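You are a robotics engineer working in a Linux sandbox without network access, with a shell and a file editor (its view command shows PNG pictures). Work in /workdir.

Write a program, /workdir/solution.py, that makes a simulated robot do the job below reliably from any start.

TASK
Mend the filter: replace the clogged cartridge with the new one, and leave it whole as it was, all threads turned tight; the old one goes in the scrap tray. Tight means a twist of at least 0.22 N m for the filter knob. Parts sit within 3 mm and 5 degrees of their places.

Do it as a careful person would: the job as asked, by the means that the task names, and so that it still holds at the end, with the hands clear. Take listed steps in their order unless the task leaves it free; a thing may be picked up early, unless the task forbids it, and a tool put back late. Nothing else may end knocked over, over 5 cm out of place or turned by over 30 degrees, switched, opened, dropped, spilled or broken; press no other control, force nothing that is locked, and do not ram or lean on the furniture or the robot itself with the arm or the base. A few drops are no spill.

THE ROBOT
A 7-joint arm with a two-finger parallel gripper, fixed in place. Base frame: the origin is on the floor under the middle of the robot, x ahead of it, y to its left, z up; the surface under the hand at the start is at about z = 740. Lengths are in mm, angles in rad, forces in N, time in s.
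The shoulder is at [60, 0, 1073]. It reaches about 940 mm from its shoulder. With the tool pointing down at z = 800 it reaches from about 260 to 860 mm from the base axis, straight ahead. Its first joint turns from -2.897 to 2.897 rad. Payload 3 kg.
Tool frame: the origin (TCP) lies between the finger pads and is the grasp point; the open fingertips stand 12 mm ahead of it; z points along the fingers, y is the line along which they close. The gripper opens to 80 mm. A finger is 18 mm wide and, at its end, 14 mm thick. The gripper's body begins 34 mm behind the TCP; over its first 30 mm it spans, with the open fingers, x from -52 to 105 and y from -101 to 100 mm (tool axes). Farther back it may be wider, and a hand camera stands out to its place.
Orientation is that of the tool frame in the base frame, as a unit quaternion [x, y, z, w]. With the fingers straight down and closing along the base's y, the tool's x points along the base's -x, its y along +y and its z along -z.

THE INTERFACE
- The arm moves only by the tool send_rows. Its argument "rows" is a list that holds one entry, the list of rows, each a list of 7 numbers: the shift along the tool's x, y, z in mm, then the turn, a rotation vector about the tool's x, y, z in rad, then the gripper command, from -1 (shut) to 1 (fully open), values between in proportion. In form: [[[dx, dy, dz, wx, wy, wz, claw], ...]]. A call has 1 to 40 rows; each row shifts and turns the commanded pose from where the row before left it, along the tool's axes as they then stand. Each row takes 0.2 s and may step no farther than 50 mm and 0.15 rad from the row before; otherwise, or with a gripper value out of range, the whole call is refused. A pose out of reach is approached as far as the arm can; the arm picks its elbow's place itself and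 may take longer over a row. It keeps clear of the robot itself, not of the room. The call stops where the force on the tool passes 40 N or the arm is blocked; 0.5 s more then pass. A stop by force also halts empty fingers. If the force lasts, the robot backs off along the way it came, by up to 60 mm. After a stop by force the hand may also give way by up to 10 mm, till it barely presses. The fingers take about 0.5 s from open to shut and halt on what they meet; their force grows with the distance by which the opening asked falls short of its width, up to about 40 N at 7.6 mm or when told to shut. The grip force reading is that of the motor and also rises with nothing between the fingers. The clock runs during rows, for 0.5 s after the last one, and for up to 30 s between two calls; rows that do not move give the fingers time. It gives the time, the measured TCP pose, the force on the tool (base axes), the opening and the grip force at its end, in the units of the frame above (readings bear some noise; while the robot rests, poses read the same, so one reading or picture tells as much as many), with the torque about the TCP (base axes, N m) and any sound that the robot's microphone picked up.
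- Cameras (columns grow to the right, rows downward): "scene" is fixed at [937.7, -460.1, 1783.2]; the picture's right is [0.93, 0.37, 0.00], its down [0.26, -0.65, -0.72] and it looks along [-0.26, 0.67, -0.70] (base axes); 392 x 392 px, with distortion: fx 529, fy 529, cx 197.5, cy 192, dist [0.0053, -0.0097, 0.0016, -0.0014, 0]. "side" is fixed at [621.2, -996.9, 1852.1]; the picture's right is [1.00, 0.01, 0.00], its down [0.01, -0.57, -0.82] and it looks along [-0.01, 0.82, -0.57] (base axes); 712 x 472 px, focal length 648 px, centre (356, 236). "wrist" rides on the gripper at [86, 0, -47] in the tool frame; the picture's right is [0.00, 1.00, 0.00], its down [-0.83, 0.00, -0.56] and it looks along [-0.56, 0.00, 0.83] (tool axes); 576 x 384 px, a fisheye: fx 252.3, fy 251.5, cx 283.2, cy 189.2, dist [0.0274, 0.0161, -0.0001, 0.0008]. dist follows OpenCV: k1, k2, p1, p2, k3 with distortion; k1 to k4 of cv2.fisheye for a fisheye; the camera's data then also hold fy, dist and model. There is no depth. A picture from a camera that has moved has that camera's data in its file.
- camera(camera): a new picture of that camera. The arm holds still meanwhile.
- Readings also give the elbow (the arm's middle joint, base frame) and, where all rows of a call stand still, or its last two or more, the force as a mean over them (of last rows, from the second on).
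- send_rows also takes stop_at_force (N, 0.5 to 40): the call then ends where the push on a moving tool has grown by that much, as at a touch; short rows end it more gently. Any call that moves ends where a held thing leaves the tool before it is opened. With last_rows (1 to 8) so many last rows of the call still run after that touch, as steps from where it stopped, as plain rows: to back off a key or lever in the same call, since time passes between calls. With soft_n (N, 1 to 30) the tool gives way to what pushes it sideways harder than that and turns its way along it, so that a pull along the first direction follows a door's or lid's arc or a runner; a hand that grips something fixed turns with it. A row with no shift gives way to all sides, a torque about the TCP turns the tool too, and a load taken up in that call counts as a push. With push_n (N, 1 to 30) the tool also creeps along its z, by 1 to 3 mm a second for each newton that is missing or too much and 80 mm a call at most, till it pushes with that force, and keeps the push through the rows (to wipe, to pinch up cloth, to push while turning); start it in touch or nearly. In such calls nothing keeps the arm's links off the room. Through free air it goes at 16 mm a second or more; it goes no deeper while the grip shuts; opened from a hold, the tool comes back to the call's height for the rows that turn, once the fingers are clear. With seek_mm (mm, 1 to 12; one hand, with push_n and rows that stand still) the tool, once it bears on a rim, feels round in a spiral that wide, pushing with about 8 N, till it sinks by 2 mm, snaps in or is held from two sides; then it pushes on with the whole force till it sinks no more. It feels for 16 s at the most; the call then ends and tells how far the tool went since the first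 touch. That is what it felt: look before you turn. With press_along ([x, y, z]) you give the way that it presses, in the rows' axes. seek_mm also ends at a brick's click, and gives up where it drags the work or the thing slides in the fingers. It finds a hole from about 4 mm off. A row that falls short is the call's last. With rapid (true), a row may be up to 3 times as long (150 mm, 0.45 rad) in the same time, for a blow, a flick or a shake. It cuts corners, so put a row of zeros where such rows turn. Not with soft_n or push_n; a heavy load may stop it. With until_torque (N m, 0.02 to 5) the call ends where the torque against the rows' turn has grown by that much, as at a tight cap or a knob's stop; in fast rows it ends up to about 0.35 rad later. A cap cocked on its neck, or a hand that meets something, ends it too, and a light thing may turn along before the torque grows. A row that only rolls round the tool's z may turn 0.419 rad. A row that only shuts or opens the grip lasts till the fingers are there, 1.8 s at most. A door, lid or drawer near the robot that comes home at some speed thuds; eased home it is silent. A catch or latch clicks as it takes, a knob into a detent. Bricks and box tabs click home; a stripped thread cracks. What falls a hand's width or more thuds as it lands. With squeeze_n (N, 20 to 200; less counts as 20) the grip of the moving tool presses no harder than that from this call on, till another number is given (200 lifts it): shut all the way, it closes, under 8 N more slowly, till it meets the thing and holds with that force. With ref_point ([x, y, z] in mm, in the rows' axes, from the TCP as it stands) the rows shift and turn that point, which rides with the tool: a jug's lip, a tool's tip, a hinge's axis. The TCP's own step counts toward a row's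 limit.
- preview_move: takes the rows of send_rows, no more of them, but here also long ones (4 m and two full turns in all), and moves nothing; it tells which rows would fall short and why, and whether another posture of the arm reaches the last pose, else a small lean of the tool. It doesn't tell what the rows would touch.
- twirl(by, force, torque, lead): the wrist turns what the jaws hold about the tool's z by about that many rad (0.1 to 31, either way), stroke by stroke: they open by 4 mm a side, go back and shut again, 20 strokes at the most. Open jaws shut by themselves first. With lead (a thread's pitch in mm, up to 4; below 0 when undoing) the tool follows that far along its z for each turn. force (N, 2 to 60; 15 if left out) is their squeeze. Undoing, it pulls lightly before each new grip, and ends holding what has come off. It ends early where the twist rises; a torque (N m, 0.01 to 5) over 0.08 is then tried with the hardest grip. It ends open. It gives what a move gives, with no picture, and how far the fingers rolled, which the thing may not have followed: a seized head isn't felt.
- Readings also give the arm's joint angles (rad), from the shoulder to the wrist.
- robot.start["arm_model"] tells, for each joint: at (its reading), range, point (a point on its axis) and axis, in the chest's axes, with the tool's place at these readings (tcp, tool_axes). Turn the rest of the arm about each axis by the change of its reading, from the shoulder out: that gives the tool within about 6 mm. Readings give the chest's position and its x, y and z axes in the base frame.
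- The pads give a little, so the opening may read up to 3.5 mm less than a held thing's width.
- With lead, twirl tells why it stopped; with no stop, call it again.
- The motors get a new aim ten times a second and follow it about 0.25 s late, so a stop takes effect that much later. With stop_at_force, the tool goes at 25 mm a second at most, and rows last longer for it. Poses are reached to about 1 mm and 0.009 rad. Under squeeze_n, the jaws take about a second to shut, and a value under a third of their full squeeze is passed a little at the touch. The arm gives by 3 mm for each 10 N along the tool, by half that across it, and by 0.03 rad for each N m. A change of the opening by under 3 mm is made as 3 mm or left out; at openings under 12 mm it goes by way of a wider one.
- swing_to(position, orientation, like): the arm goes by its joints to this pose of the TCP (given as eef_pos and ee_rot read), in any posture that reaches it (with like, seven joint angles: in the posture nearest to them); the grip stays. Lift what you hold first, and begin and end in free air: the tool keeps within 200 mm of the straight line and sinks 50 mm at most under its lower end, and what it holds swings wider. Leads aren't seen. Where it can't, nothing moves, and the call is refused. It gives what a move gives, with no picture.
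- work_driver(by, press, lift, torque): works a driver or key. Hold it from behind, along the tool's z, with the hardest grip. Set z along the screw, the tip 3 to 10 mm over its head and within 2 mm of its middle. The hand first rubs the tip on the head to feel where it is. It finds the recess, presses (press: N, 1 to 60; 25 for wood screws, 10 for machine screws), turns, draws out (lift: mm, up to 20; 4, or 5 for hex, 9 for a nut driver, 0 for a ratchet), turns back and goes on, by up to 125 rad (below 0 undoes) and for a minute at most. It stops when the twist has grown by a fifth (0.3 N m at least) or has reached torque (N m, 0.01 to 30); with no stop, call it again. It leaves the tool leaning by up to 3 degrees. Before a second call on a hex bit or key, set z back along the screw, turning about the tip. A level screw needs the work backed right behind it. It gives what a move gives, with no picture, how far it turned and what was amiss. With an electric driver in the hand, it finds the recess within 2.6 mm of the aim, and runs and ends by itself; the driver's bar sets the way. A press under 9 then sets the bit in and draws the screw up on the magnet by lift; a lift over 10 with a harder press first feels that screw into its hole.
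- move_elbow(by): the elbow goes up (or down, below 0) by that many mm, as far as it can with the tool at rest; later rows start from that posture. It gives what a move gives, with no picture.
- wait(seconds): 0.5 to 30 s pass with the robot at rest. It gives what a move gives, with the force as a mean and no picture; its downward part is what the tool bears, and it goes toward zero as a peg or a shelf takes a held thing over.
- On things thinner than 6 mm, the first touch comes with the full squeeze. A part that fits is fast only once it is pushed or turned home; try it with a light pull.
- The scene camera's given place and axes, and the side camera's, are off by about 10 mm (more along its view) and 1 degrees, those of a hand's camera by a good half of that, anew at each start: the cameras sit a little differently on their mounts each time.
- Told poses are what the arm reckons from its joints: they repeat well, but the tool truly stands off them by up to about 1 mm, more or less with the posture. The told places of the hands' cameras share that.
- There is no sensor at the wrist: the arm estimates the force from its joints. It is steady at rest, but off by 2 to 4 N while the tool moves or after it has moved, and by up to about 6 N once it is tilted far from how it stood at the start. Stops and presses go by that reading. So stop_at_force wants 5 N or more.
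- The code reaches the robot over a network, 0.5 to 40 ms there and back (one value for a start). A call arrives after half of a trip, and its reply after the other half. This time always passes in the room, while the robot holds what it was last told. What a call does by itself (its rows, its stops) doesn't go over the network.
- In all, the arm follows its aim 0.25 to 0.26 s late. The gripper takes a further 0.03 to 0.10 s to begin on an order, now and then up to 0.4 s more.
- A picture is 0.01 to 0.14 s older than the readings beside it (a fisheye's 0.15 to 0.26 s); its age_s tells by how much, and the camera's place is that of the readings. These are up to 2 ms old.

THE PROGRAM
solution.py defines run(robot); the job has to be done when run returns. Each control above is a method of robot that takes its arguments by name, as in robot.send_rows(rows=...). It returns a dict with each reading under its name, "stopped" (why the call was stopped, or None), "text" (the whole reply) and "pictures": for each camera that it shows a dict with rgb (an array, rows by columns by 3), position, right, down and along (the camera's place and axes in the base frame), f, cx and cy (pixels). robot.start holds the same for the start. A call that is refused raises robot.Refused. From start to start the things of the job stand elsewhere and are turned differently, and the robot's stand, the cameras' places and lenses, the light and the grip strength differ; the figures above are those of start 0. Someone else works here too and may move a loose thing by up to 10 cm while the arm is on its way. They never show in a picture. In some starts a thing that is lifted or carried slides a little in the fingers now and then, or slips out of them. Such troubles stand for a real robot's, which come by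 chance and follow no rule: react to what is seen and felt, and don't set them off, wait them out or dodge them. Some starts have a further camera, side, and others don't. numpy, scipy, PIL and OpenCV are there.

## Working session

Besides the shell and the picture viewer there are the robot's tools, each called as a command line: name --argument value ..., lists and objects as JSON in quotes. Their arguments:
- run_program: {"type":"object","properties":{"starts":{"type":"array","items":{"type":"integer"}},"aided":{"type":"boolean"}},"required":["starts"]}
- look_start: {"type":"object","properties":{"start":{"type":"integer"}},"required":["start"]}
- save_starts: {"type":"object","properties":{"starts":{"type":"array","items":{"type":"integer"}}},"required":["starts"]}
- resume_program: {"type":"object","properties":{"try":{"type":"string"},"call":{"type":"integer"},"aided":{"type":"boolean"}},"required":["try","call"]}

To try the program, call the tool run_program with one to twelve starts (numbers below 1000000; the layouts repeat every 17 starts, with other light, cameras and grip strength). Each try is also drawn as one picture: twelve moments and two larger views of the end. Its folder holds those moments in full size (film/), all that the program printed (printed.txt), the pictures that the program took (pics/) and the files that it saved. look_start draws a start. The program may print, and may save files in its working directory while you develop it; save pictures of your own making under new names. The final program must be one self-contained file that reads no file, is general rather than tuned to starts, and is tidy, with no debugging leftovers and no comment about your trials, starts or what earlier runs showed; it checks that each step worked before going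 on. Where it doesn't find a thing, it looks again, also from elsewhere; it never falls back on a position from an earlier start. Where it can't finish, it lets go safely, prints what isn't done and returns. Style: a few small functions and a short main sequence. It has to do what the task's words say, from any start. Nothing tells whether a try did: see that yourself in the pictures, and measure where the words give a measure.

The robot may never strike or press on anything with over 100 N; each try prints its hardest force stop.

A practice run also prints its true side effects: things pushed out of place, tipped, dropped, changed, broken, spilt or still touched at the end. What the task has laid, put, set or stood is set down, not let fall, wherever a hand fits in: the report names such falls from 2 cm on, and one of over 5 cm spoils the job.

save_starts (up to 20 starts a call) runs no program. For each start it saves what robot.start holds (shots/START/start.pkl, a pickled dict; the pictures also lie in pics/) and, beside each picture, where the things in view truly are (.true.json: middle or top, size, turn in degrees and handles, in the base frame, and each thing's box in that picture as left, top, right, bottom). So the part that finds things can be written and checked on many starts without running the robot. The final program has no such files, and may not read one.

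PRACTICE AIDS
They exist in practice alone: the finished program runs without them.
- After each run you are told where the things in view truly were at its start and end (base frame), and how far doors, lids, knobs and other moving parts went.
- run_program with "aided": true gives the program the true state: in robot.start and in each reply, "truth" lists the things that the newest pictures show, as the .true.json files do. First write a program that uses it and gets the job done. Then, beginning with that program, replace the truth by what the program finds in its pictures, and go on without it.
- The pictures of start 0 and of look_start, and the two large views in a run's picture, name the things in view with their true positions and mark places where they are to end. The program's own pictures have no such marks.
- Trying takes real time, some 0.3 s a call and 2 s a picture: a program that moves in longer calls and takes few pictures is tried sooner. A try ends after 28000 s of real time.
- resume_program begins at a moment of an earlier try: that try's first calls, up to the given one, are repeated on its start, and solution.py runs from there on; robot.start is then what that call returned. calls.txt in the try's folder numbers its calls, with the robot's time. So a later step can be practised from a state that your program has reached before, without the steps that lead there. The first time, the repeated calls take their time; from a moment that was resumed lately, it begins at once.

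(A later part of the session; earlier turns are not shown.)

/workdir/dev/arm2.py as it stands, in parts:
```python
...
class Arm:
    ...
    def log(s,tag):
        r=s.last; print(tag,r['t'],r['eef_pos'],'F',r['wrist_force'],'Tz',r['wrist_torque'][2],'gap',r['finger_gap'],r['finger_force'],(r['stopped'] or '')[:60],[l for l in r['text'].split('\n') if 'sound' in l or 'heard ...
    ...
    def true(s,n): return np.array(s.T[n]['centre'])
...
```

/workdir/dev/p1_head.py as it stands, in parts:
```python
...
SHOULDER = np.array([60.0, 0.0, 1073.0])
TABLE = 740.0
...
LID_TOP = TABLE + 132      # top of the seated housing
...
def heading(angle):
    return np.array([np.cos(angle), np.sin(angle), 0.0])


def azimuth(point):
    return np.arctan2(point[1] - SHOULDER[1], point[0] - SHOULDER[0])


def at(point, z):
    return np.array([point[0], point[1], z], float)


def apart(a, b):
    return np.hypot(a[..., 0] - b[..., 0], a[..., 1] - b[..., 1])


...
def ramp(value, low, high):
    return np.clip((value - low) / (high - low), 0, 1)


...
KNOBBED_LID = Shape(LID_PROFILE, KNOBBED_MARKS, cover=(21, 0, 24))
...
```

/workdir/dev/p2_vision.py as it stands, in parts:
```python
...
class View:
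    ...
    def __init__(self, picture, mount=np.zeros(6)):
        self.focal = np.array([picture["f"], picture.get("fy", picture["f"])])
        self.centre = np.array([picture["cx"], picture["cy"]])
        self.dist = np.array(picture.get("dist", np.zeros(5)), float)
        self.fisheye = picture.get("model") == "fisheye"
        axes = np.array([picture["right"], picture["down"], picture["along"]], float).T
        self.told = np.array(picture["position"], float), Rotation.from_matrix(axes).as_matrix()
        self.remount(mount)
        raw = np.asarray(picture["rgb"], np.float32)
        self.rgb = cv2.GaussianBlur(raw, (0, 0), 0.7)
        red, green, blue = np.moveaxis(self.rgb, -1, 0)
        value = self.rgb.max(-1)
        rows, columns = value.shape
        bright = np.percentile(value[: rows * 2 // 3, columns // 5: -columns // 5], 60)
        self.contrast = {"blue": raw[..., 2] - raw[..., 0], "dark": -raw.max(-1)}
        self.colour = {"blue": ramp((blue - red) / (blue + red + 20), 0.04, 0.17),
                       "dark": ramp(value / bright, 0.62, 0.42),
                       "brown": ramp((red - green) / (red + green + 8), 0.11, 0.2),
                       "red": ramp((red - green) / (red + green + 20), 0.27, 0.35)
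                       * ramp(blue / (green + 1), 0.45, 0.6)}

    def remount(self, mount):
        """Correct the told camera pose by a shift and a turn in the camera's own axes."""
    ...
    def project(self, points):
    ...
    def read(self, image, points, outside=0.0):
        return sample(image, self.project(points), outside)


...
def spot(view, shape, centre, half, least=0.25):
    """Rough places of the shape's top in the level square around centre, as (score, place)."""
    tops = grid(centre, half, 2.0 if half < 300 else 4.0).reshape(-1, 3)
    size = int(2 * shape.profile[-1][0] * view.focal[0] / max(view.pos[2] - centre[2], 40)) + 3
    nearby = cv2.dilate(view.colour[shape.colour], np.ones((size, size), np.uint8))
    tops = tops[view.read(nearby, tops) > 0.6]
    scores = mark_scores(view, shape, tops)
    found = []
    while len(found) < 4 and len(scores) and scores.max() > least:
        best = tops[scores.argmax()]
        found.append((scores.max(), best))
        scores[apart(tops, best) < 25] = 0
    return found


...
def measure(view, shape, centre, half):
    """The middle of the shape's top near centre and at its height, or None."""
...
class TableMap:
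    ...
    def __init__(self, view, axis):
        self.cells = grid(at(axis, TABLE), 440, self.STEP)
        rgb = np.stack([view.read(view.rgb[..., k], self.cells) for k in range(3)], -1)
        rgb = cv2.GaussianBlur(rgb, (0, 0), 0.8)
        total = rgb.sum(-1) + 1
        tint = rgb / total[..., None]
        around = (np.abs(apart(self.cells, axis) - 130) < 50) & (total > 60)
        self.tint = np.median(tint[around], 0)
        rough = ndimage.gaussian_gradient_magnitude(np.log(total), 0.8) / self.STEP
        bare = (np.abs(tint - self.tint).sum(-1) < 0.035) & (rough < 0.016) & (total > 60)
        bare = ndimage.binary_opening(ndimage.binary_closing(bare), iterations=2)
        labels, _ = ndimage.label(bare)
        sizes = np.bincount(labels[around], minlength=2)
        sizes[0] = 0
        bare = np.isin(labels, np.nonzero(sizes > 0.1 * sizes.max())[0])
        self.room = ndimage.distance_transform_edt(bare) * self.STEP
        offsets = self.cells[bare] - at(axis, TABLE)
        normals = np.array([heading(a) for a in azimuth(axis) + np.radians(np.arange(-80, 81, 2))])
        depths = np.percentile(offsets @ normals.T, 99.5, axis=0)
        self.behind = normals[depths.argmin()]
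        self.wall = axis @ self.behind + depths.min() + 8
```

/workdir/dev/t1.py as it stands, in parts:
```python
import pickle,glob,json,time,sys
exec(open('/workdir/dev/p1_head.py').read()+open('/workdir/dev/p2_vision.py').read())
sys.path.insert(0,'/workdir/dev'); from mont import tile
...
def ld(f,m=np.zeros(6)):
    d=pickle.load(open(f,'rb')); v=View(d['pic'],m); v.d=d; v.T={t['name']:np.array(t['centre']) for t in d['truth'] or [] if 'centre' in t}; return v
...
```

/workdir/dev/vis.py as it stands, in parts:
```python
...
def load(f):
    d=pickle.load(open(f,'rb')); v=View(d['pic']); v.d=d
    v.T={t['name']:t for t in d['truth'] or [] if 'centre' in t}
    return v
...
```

View /workdir/dev/v.png

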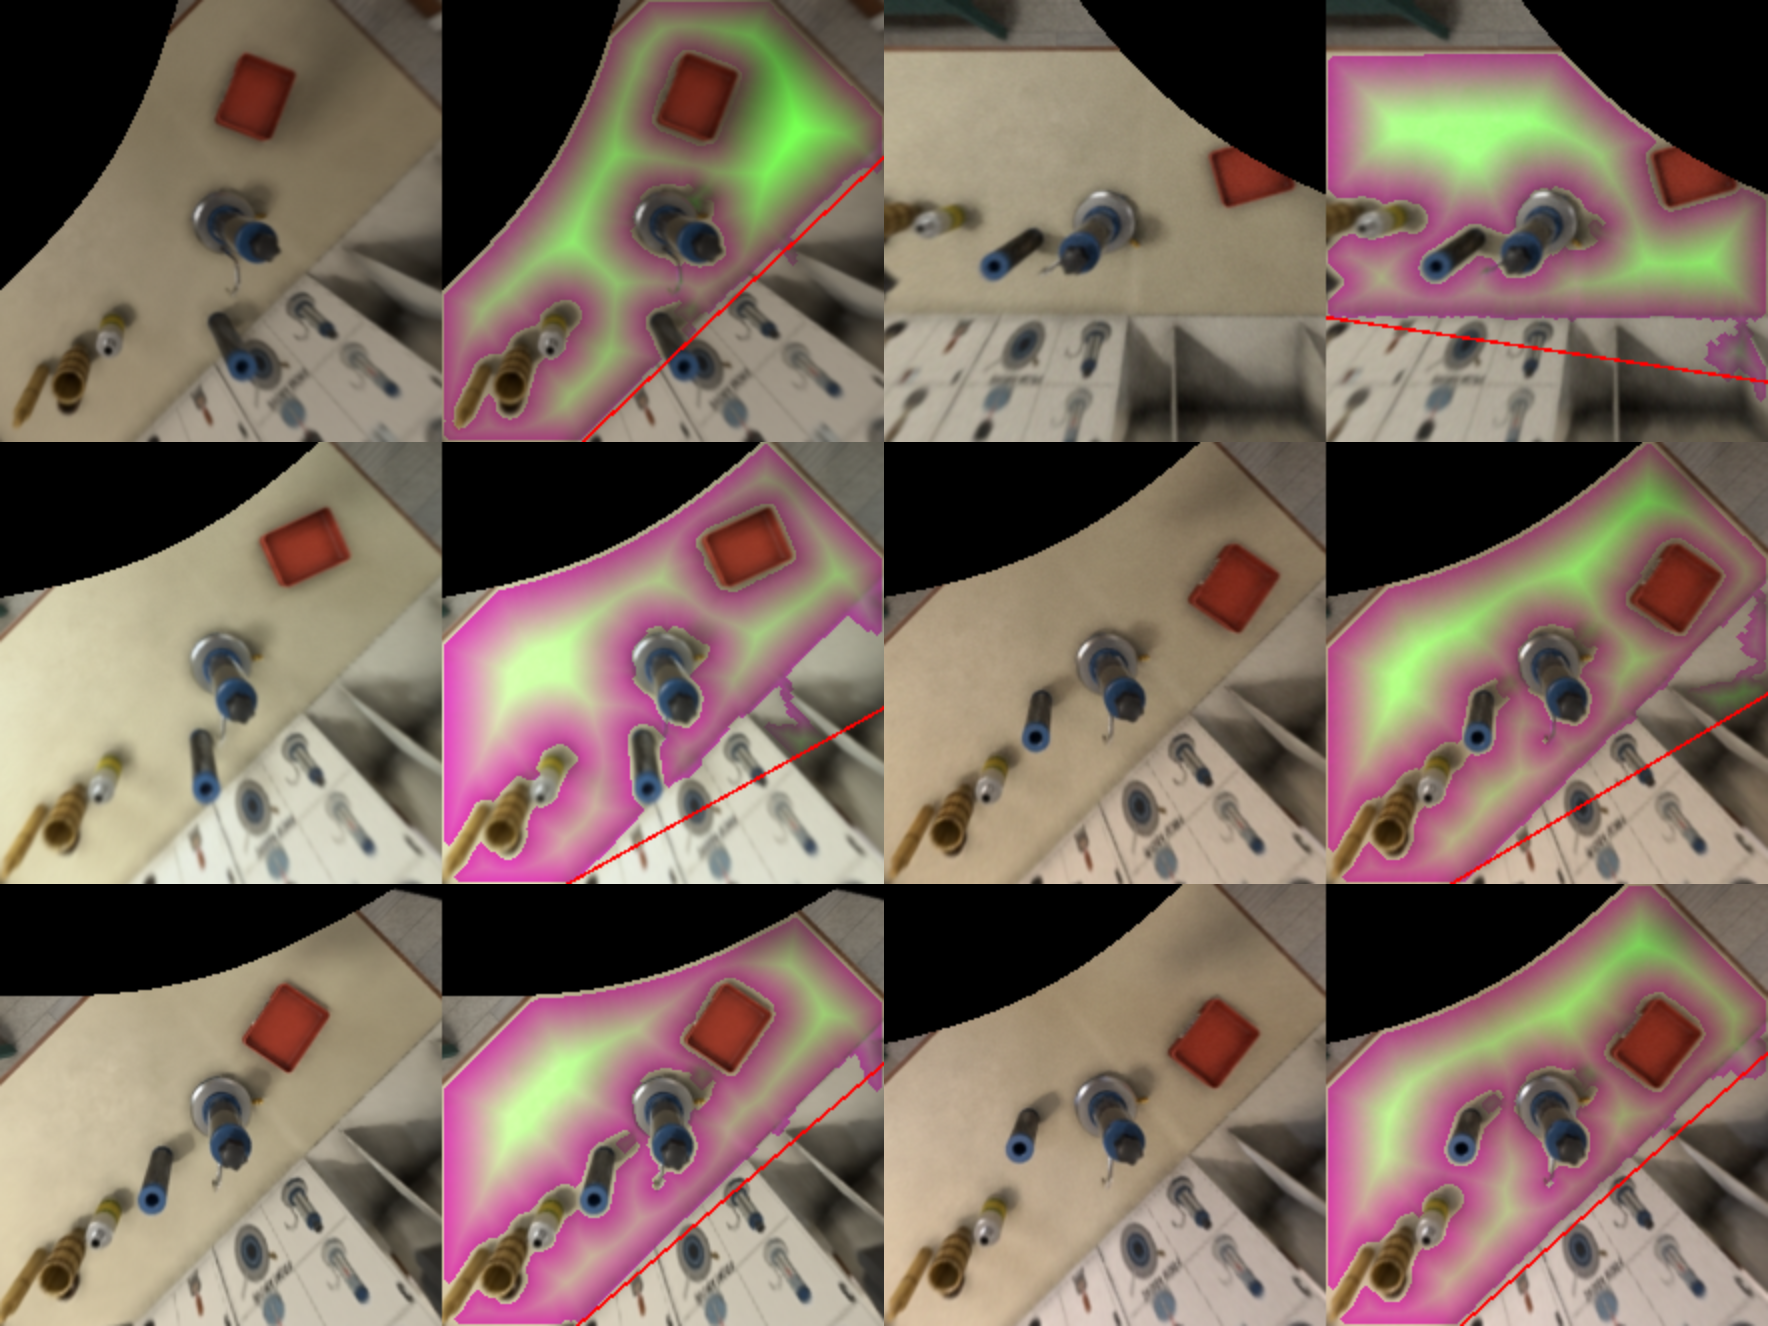

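```bash
cd /workdir; python - <<'EOF'
v=open('dev/p2_vision.py').read()
i=v.index('        offsets = self.cells[bare]')
v=v[:i]+'''        offsets = self.cells[bare] - at(axis, TABLE)
        normals = [heading(a) for a in azimuth(axis) + np.radians(np.arange(-80, 81))]
        depths = np.arange(60, 340, self.STEP)
        counts = np.array([np.histogram(offsets @ normal, depths)[0] for normal in normals], float)
        drops = -ndimage.gaussian_filter1d(counts, 1.5, axis=1, order=1, mode="nearest")
        turn, depth = np.unravel_index(drops.argmax(), drops.shape)
        self.behind = normals[turn]
        self.wall = axis @ self.behind + depths[depth] + 2 * self.STEP
'''
v=v.replace('self.tint = np.median','usual = np.median').replace('tint - self.tint','tint - usual')
v=v.replace('''                       * ramp(blue / (green + 1), 0.45, 0.6)}
''','''                       * ramp(blue / (green + 1), 0.45, 0.6)}
        self.finger_row = self.centre[1] + 0.27 * self.focal[1] if self.fisheye else rows
''')
v=v.replace('''    tops = tops[view.read(nearby, tops) > 0.6]
''','''    tops = tops[view.read(nearby, tops) > 0.6]
    if shape.colour == "dark":     # the finger pads are dark too
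        tops = tops[view.project(tops)[:, 1] < view.finger_row - size / 4]
''')
open('dev/p2_vision.py','w').write(v)
EOF
python dev/t2.py | grep -E "behind|k4"
python - <<'EOF'
exec(open('/workdir/dev/t1.py').read().split("if __name__")[0])
import os; os.chdir('/workdir')
for s in range(17):
    T={}
    for f in glob.glob(f'/workdir/shots/{s}/pics/*.true.json'):
        for t in json.load(open(f))['things']: T[t['name']]=t
    d=pickle.load(open(f'shots/{s}/start.pkl','rb'))
    F=np.array(T['filter knob']['centre']); yaw=np.radians(T['clear filter housing']['yaw']); b=heading(yaw+np.pi/2); l=heading(yaw+np.pi)
    C=np.array(T['cartridge']['centre']); Y=np.array(T['scrap tray']['centre'])
    print(s,'F r %d az %d wallnormal %d'%(apart(F,SHOULDER),np.degrees(azimuth(F)),np.degrees(yaw)+90),'C behind %d left %d r %d'%((C-F)@b,(C-F)@l,apart(C,SHOULDER)),'tray behind %d left %d r %d'%((Y-F)@b,(Y-F)@l,apart(Y,SHOULDER)),'start',d['eef_pos'],'az %d'%np.degrees(azimuth(d['eef_pos'])),list(d['pictures']))
EOF
```

```text
   k4 filter knob ['0.91/0.99/1/-2', '0.47/0.06/135/0', '0.44/0.00/98/0'] [-1.3  0. ]
   behind 44.0 true 45.0 wall 204.0 0.0s
   k4 filter knob ['0.91/0.89/3/2', '0.45/0.04/146/0', '0.28/0.26/27/-9'] [ 0.1 -0.5]
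   behind -0.0 true 0.0 wall 200.0 0.0s
   k4 filter knob ['1.00/1.00/4/-4', '0.26/0.22/18/1'] [1.8 0.8]
   behind 44.0 true 45.0 wall 196.0 0.0s
   k4 filter knob ['0.98/0.99/3/-4', '0.33/0.19/20/-4'] [ 1.2 -0.4]
   behind 45.0 true 45.0 wall 204.0 0.1s
   k4 filter knob ['0.96/0.90/2/-0', '0.39/0.25/131/3', '0.33/0.32/120/3'] [ 1.1 -0.2]
   behind 45.0 true 45.0 wall 200.0 0.1s
   k4 filter knob ['0.96/0.96/1/-1', '0.35/0.17/3/-15'] [-0.1 -0.6]
   behind 44.0 true 45.0 wall 196.0 0.1s
0 F r 710 az 25 wallnormal 45 C behind 22 left -135 r 787 tray behind -74 left 201 r 595 start [241.4, 452.1, 1089.7] az 68 ['scene', 'wrist', 'side']
1 F r 637 az 59 wallnormal 45 C behind 140 left -147 r 757 tray behind -129 left 211 r 611 start [34.4, 496.8, 1135.6] az 92 ['scene', 'wrist', 'side']
2 F r 701 az -38 wallnormal 0 C behind 38 left -147 r 827 tray behind -102 left 284 r 472 start [457.5, -86.5, 1062.4] az -12 ['scene', 'wrist', 'side']
3 F r 731 az 12 wallnormal 45 C behind -9 left -190 r 842 tray behind 57 left 323 r 678 start [376.7, 305.7, 1057.1] az 43 ['scene', 'wrist', 'side']Traceback (most recent call last):
  File "<stdin>", line 9, in <module>
KeyError: 'centre'
```

```bash
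cd /workdir; sed -i 's/depths\[depth\] + 2 \* self.STEP/depths[depth]/' dev/p2_vision.py; python - <<'EOF'
exec(open('/workdir/dev/t1.py').read().split("if __name__")[0])
import os; os.chdir('/workdir')
for s in range(4,17):
    T={}
    for f in glob.glob(f'/workdir/shots/{s}/pics/*.true.json'):
        for t in json.load(open(f))['things']:
            if 'centre' in t or t['name'] not in T: T[t['name']]=t
    g=lambda n:np.array(T[n].get('centre',T[n].get('top')))
    d=pickle.load(open(f'shots/{s}/start.pkl','rb'))
    F=g('filter knob'); yaw=np.radians(T['clear filter housing']['yaw']); b=heading(yaw+np.pi/2); l=heading(yaw+np.pi)
    C=g('cartridge'); Y=g('scrap tray')
    print(s,'F r %d az %d wallnormal %d'%(apart(F,SHOULDER),np.degrees(azimuth(F)),np.degrees(yaw)+90),'C behind %d left %d r %d'%((C-F)@b,(C-F)@l,apart(C,SHOULDER)),'tray behind %d left %d r %d'%((Y-F)@b,(Y-F)@l,apart(Y,SHOULDER)),'start',np.round(d['eef_pos']),'az %d'%np.degrees(azimuth(d['eef_pos'])),len(d['pictures']))
print(d.keys()); print(d['text'][:1500])
EOF
cat runs/008_start0/printed.txt | tail -40
```

```text
4 F r 710 az 25 wallnormal 45 C behind 84 left -137 r 843 tray behind -47 left 272 r 621 start [ 472. -122. 1049.] az -16 3
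5 F r 728 az 21 wallnormal 45 C behind -72 left -182 r 761 tray behind -90 left 260 r 577 start [ 453.   66. 1097.] az 9 3
6 F r 750 az 17 wallnormal 45 C behind -147 left -100 r 683 tray behind -45 left 205 r 636 start [ 285.  474. 1116.] az 64 3
7 F r 710 az 24 wallnormal 45 C behind -35 left -145 r 742 tray behind 67 left 277 r 735 start [ 485.   72. 1099.] az 9 3
8 F r 774 az 14 wallnormal 45 C behind -7 left -154 r 857 tray behind -24 left 197 r 672 start [ 413.  332. 1073.] az 43 3
9 F r 647 az 27 wallnormal 45 C behind -109 left 92 r 518 tray behind -44 left 253 r 576 start [ 325.  455. 1088.] az 59 3
10 F r 683 az 19 wallnormal 45 C behind 21 left -207 r 811 tray behind 87 left 264 r 706 start [ 354.  433. 1134.] az 55 3
11 F r 646 az 27 wallnormal 45 C behind -85 left -127 r 621 tray behind 57 left 233 r 676 start [ 460.  -65. 1148.] az -9 3
12 F r 619 az 41 wallnormal 45 C behind -7 left -187 r 652 tray behind -81 left 241 r 572 start [ 231.  500. 1050.] az 71 3
13 F r 728 az 21 wallnormal 45 C behind -164 left -173 r 685 tray behind -115 left 222 r 556 start [ 284.  444. 1072.] az 63 3
14 F r 691 az 61 wallnormal 90 C behind 73 left -165 r 840 tray behind -47 left 286 r 564 start [ -32.  397. 1118.] az 103 3
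15 F r 750 az 17 wallnormal 45 C behind -2 left -137 r 820 tray behind -62 left 246 r 612 start [ 302.  379. 1133.] az 57 3
16 F r 728 az 21 wallnormal 45 C behind -51 left -147 r 757 tray behind -58 left 284 r 608 start [ 426.  232. 1069.] az 32 3
dict_keys(['stopped', 'text', 't', 'eef_pos', 'ee_rot', 'wrist_force', 'wrist_torque', 'finger_gap', 'finger_force', 'joint angles', 'elbow', 'chest position', 'chest axes', 'pictures', 'arm_model'])
t: 0.0
eef_pos: [425.9, 231.6, 1069.4]
ee_rot: [-0.001, 1.0, -0.001, -0.001]
wrist_force: [0.2, 0.0, -0.4]
wrist_torque: [0.0, -0.03, 0.0]
finger_gap: 79.9
finger_force: 0.1
joint angles: [0.56, -0.34, 0.003, 2.438, 0.002, 1.047, 0.562]
elbow: [35.9, -15.1, 1398.0]
chest position: [0.0, 0.0, 1073.0]
chest axes: [[1.0, 0.0, 0.0], [0.0, 1.0, 0.0], [0.0, 0.0, 1.0]]
[(0.05, 0.02, -1.2, 0.74), (0.05, 0.07, -2.1, 0.791), (0.05, 0.08, -1.9, 0.834), (0.05, 0.1, -0.2, 0.88), (0.05, 0.1, 0.0, 0.93), (0.05, 0.13, -1.1, 0.976), (0.05, 0.1, 0.0, 1.023), (0.05, 0.09, -2.0, 1.066), (0.01, 0.09, -2.6, 1.073), (0.01, 0.1, -2.7, 1.082), (0.01, 0.09, -2.7, 1.096), (0.01, 0.12, -2.6, 1.105), (0.01, 0.16, -2.1, 1.112), (0.01, 0.16, -2.1, 1.121), (-0.05, 0.14, -3.0, 1.08), (-0.05, 0.12, -2.2, 1.03), (-0.05, 0.03, -1.3, 0.986), (-0.05, 0.04, -1.5, 0.942), (-0.05, 0.12, -0.9, 0.89), (-0.05, 0.11, 0.1, 0.843), (-0.05, 0.06, -0.9, 0.801), (-0.05, 0.16, -0.9, 0.752), (-0.01, 0.16, -0.6, 0.744), (-0.01, 0.2, -0.5, 0.737), (-0.01, 0.23, -1.2, 0.728), (-0.01, 0.25, -2.3, 0.719), (-0.01, 0.15, -1.7, 0.703), (-0.01, 0.15, -1.9, 0.696)]
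shut yaw -13.8 z 888.5 F [1.3, 0.8, -0.9] Tz 0.18 gap 36.7    
press yaw -13.7 z 888.4 F [-5.9, -3.2, 15.8] Tz 0.2 gap 36.7    
back yaw 14.6 z 887.4 F [-3.3, -0.7, 11.6] Tz 0.03 gap 35.6 knob [704, 299, 883] y51.0 base [712, 294, 813] y-43.0   
held yaw 11.1 z 887.4 F [-3.2, -2.9, 11.8] Tz 0.42 gap 35.6 knob [704, 299, 883] y47.0 base [712, 294, 813] y-43.0   
  open 0.26 yaw 11.1 z 887.4 F [-0.7, -1.3, -2.9] Tz 0.16 gap 47.7    
held yaw 7.5 z 888.6 F [-5.3, -4.3, 13.8] Tz 0.44 gap 35.6 knob [704, 299, 883] y44.0 base [712, 294, 813] y-44.0   
  open 0.32 yaw 7.5 z 888.6 F [0.3, -1.4, -2.2] Tz 0.12 gap 47.7    
held yaw 3.5 z 889.0 F [-4.4, -5.3, 15.6] Tz 0.36 gap 35.6 knob [704, 299, 883] y40.0 base [712, 294, 813] y-44.0   
  open 0.21 yaw 3.5 z 888.6 F [1.0, -1.6, -1.5] Tz 0.15 gap 47.7    
held yaw -0.2 z 888.6 F [-6.0, -3.7, 15.3] Tz 0.57 gap 35.6 knob [704, 299, 883] y37.0 base [712, 294, 813] y-44.0   
  open 0.40 yaw -0.2 z 887.7 F [1.9, -2.5, -1.6] Tz 0.17 gap 47.7    
held yaw -4.2 z 888.4 F [-6.7, -4.7, 15.1] Tz 0.57 gap 35.9 knob [704, 299, 883] y34.0 base [712, 294, 813] y-44.0   
  open 0.34 yaw -4.3 z 888.1 F [-0.1, -1.5, -2.5] Tz 0.23 gap 47.7    
held yaw -8.4 z 888.8 F [-7.6, -4.4, 14.4] Tz 0.79 gap 35.9 knob [704, 299, 883] y30.0 base [712, 294, 813] y-44.0   
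  open 0.54 yaw -8.4 z 888.8 F [-0.3, -0.5, -2.5] Tz 0.25 gap 47.7    
held yaw -12.1 z 888.7 F [-7.5, -2.8, 16.2] Tz 0.79 gap 35.9 knob [704, 300, 883] y27.0 base [712, 295, 813] y-44.0   
  open 0.55 yaw -12.1 z 888.6 F [0.1, -0.9, -0.9] Tz 0.24 gap 48.0    
held yaw -16.2 z 888.8 F [-6.5, -0.4, 15.0] Tz 0.74 gap 36.1 knob [704, 300, 883] y24.0 base [712, 295, 813] y-45.0   
  open 0.67 yaw -16.1 z 888.4 F [0.3, -0.5, -0.8] Tz 0.07 gap 48.0    
held yaw -20.0 z 889.2 F [-3.6, -0.5, 15.0] Tz 0.59 gap 36.3 knob [704, 300, 883] y21.0 base [712, 295, 813] y-45.0   
  open 0.58 yaw -20.0 z 889.1 F [0.6, -2.4, -1.1] Tz 0.01 gap 48.2    
held yaw -23.8 z 888.2 F [-2.6, -0.3, 13.3] Tz 0.92 gap 36.3 knob [704, 300, 883] y19.0 base [712, 295, 813] y-45.0   
  open 0.78 yaw -23.9 z 888.2 F [0.3, 0.1, -1.3] Tz 0.14 gap 48.4    
held yaw -27.8 z 888.2 F [-2.8, -1.5, 14.3] Tz 0.85 gap 36.7 knob [704, 300, 883] y18.0 base [712, 295, 813] y-45.0   
  open 0.67 yaw -27.8 z 888.1 F [0.2, 0.1, -0.8] Tz 0.18 gap 47.7    
held yaw -32.2 z 888.2 F [-3.7, -0.3, 14.8] Tz 0.63 gap 37.2 knob [704, 300, 883] y18.0 base [712, 295, 813] y-45.0   
  open 0.58 yaw -32.3 z 888.2 F [-1.0, -0.4, -1.0] Tz 0.05 gap 48.2    
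held yaw -44.1 z 887.4 F [-2.8, -1.4, 13.3] Tz 0.57 gap 37.0 knob [704, 300, 883] y18.0 base [711, 295, 813] y-45.0   
  open 0.32 yaw -44.2 z 887.4 F [1.7, -0.4, -2.1] Tz 0.25 gap 47.7    
held yaw -55.2 z 887.3 F [-4.1, -1.4, 13.9] Tz 0.94 gap 35.6 knob [704, 300, 883] y17.0 base [711, 295, 813] y-45.0   
  open 0.75 yaw -55.2 z 887.2 F [-1.7, 1.1, -1.0] Tz 0.19 gap 47.7    
held yaw -65.8 z 888.6 F [-2.7, -2.9, 15.0] Tz 1.02 gap 35.6 knob [704, 300, 883] y8.0 base [711, 295, 813] y-46.0   
  open 0.95 yaw -65.8 z 888.6 F [-0.9, -0.3, -0.6] Tz 0.07 gap 47.7    
held yaw -78.0 z 887.3 F [-3.8, -2.5, 15.4] Tz 0.85 gap 37.2 knob [704, 300, 883] y6.0 base [712, 295, 813] y-47.0   
  open 0.75 yaw -78.0 z 887.2 F [-0.4, -1.7, -0.8] Tz 0.1 gap 48.2    
open yaw -79.3 z 888.3 F [1.1, -0.3, -1.7] Tz 0.2 gap 56.1 knob [704, 300, 883] y6.0 base [712, 295, 813] y-47.0   
```

```bash
cd /workdir; cat > dev/t3.py <<'EOF'
exec(open('/workdir/dev/t1.py').read().split("if __name__")[0])
MM=pickle.load(open('/workdir/dev/MM.pkl','rb'))
ims=[]
for s in (1,2,4,7,8,11):
    R=f'/workdir/runs/009_start{s}/'; m=MM[s]
    vs=[ld(R+f'f{i}.pkl',m) for i in (0,2,3,4,5,6,7,8)]
    F=measure(vs[1],KNOBBED_LID,at(vs[0].T['filter knob'],LID_TOP),30)
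    yaw=[t for t in vs[0].d['truth'] if t['name']=='clear filter housing'][0]['yaw']
    A=np.radians(np.arange(0,360,1.)); r=np.arange(36,120,1.); z=np.arange(870,770,-1.)
    a,zz,rr=np.meshgrid(A,z,r,indexing='ij')
    P=np.stack([F[0]+rr*np.cos(a),F[1]+rr*np.sin(a),zz],-1)
    V=[]
    for v in vs:
        g=ndimage.gaussian_gradient_magnitude(np.log(v.rgb.sum(-1)+10),1.0); g=cv2.GaussianBlur(g,(0,0),1.0)
        V.append(np.log(v.read(g,P,0.01)+0.005))
    V=np.mean(V,0)
    k=np.percentile(V[:,:60,20:].reshape(360,-1),97,axis=1).argmax()
    print(s,k,(k-yaw)%360)
    ims.append(cv2.resize(np.clip((V[k]+5)*100,0,255).astype(np.uint8),None,fx=4,fy=4,interpolation=0))
cv2.imwrite('/workdir/dev/v.png',np.hstack(ims))
EOF
python dev/t3.py
```

```text
1 349 34.0
2 304 34.0
4 349 34.0
7 349 34.0
8 350 35.0
11 349 34.0
```

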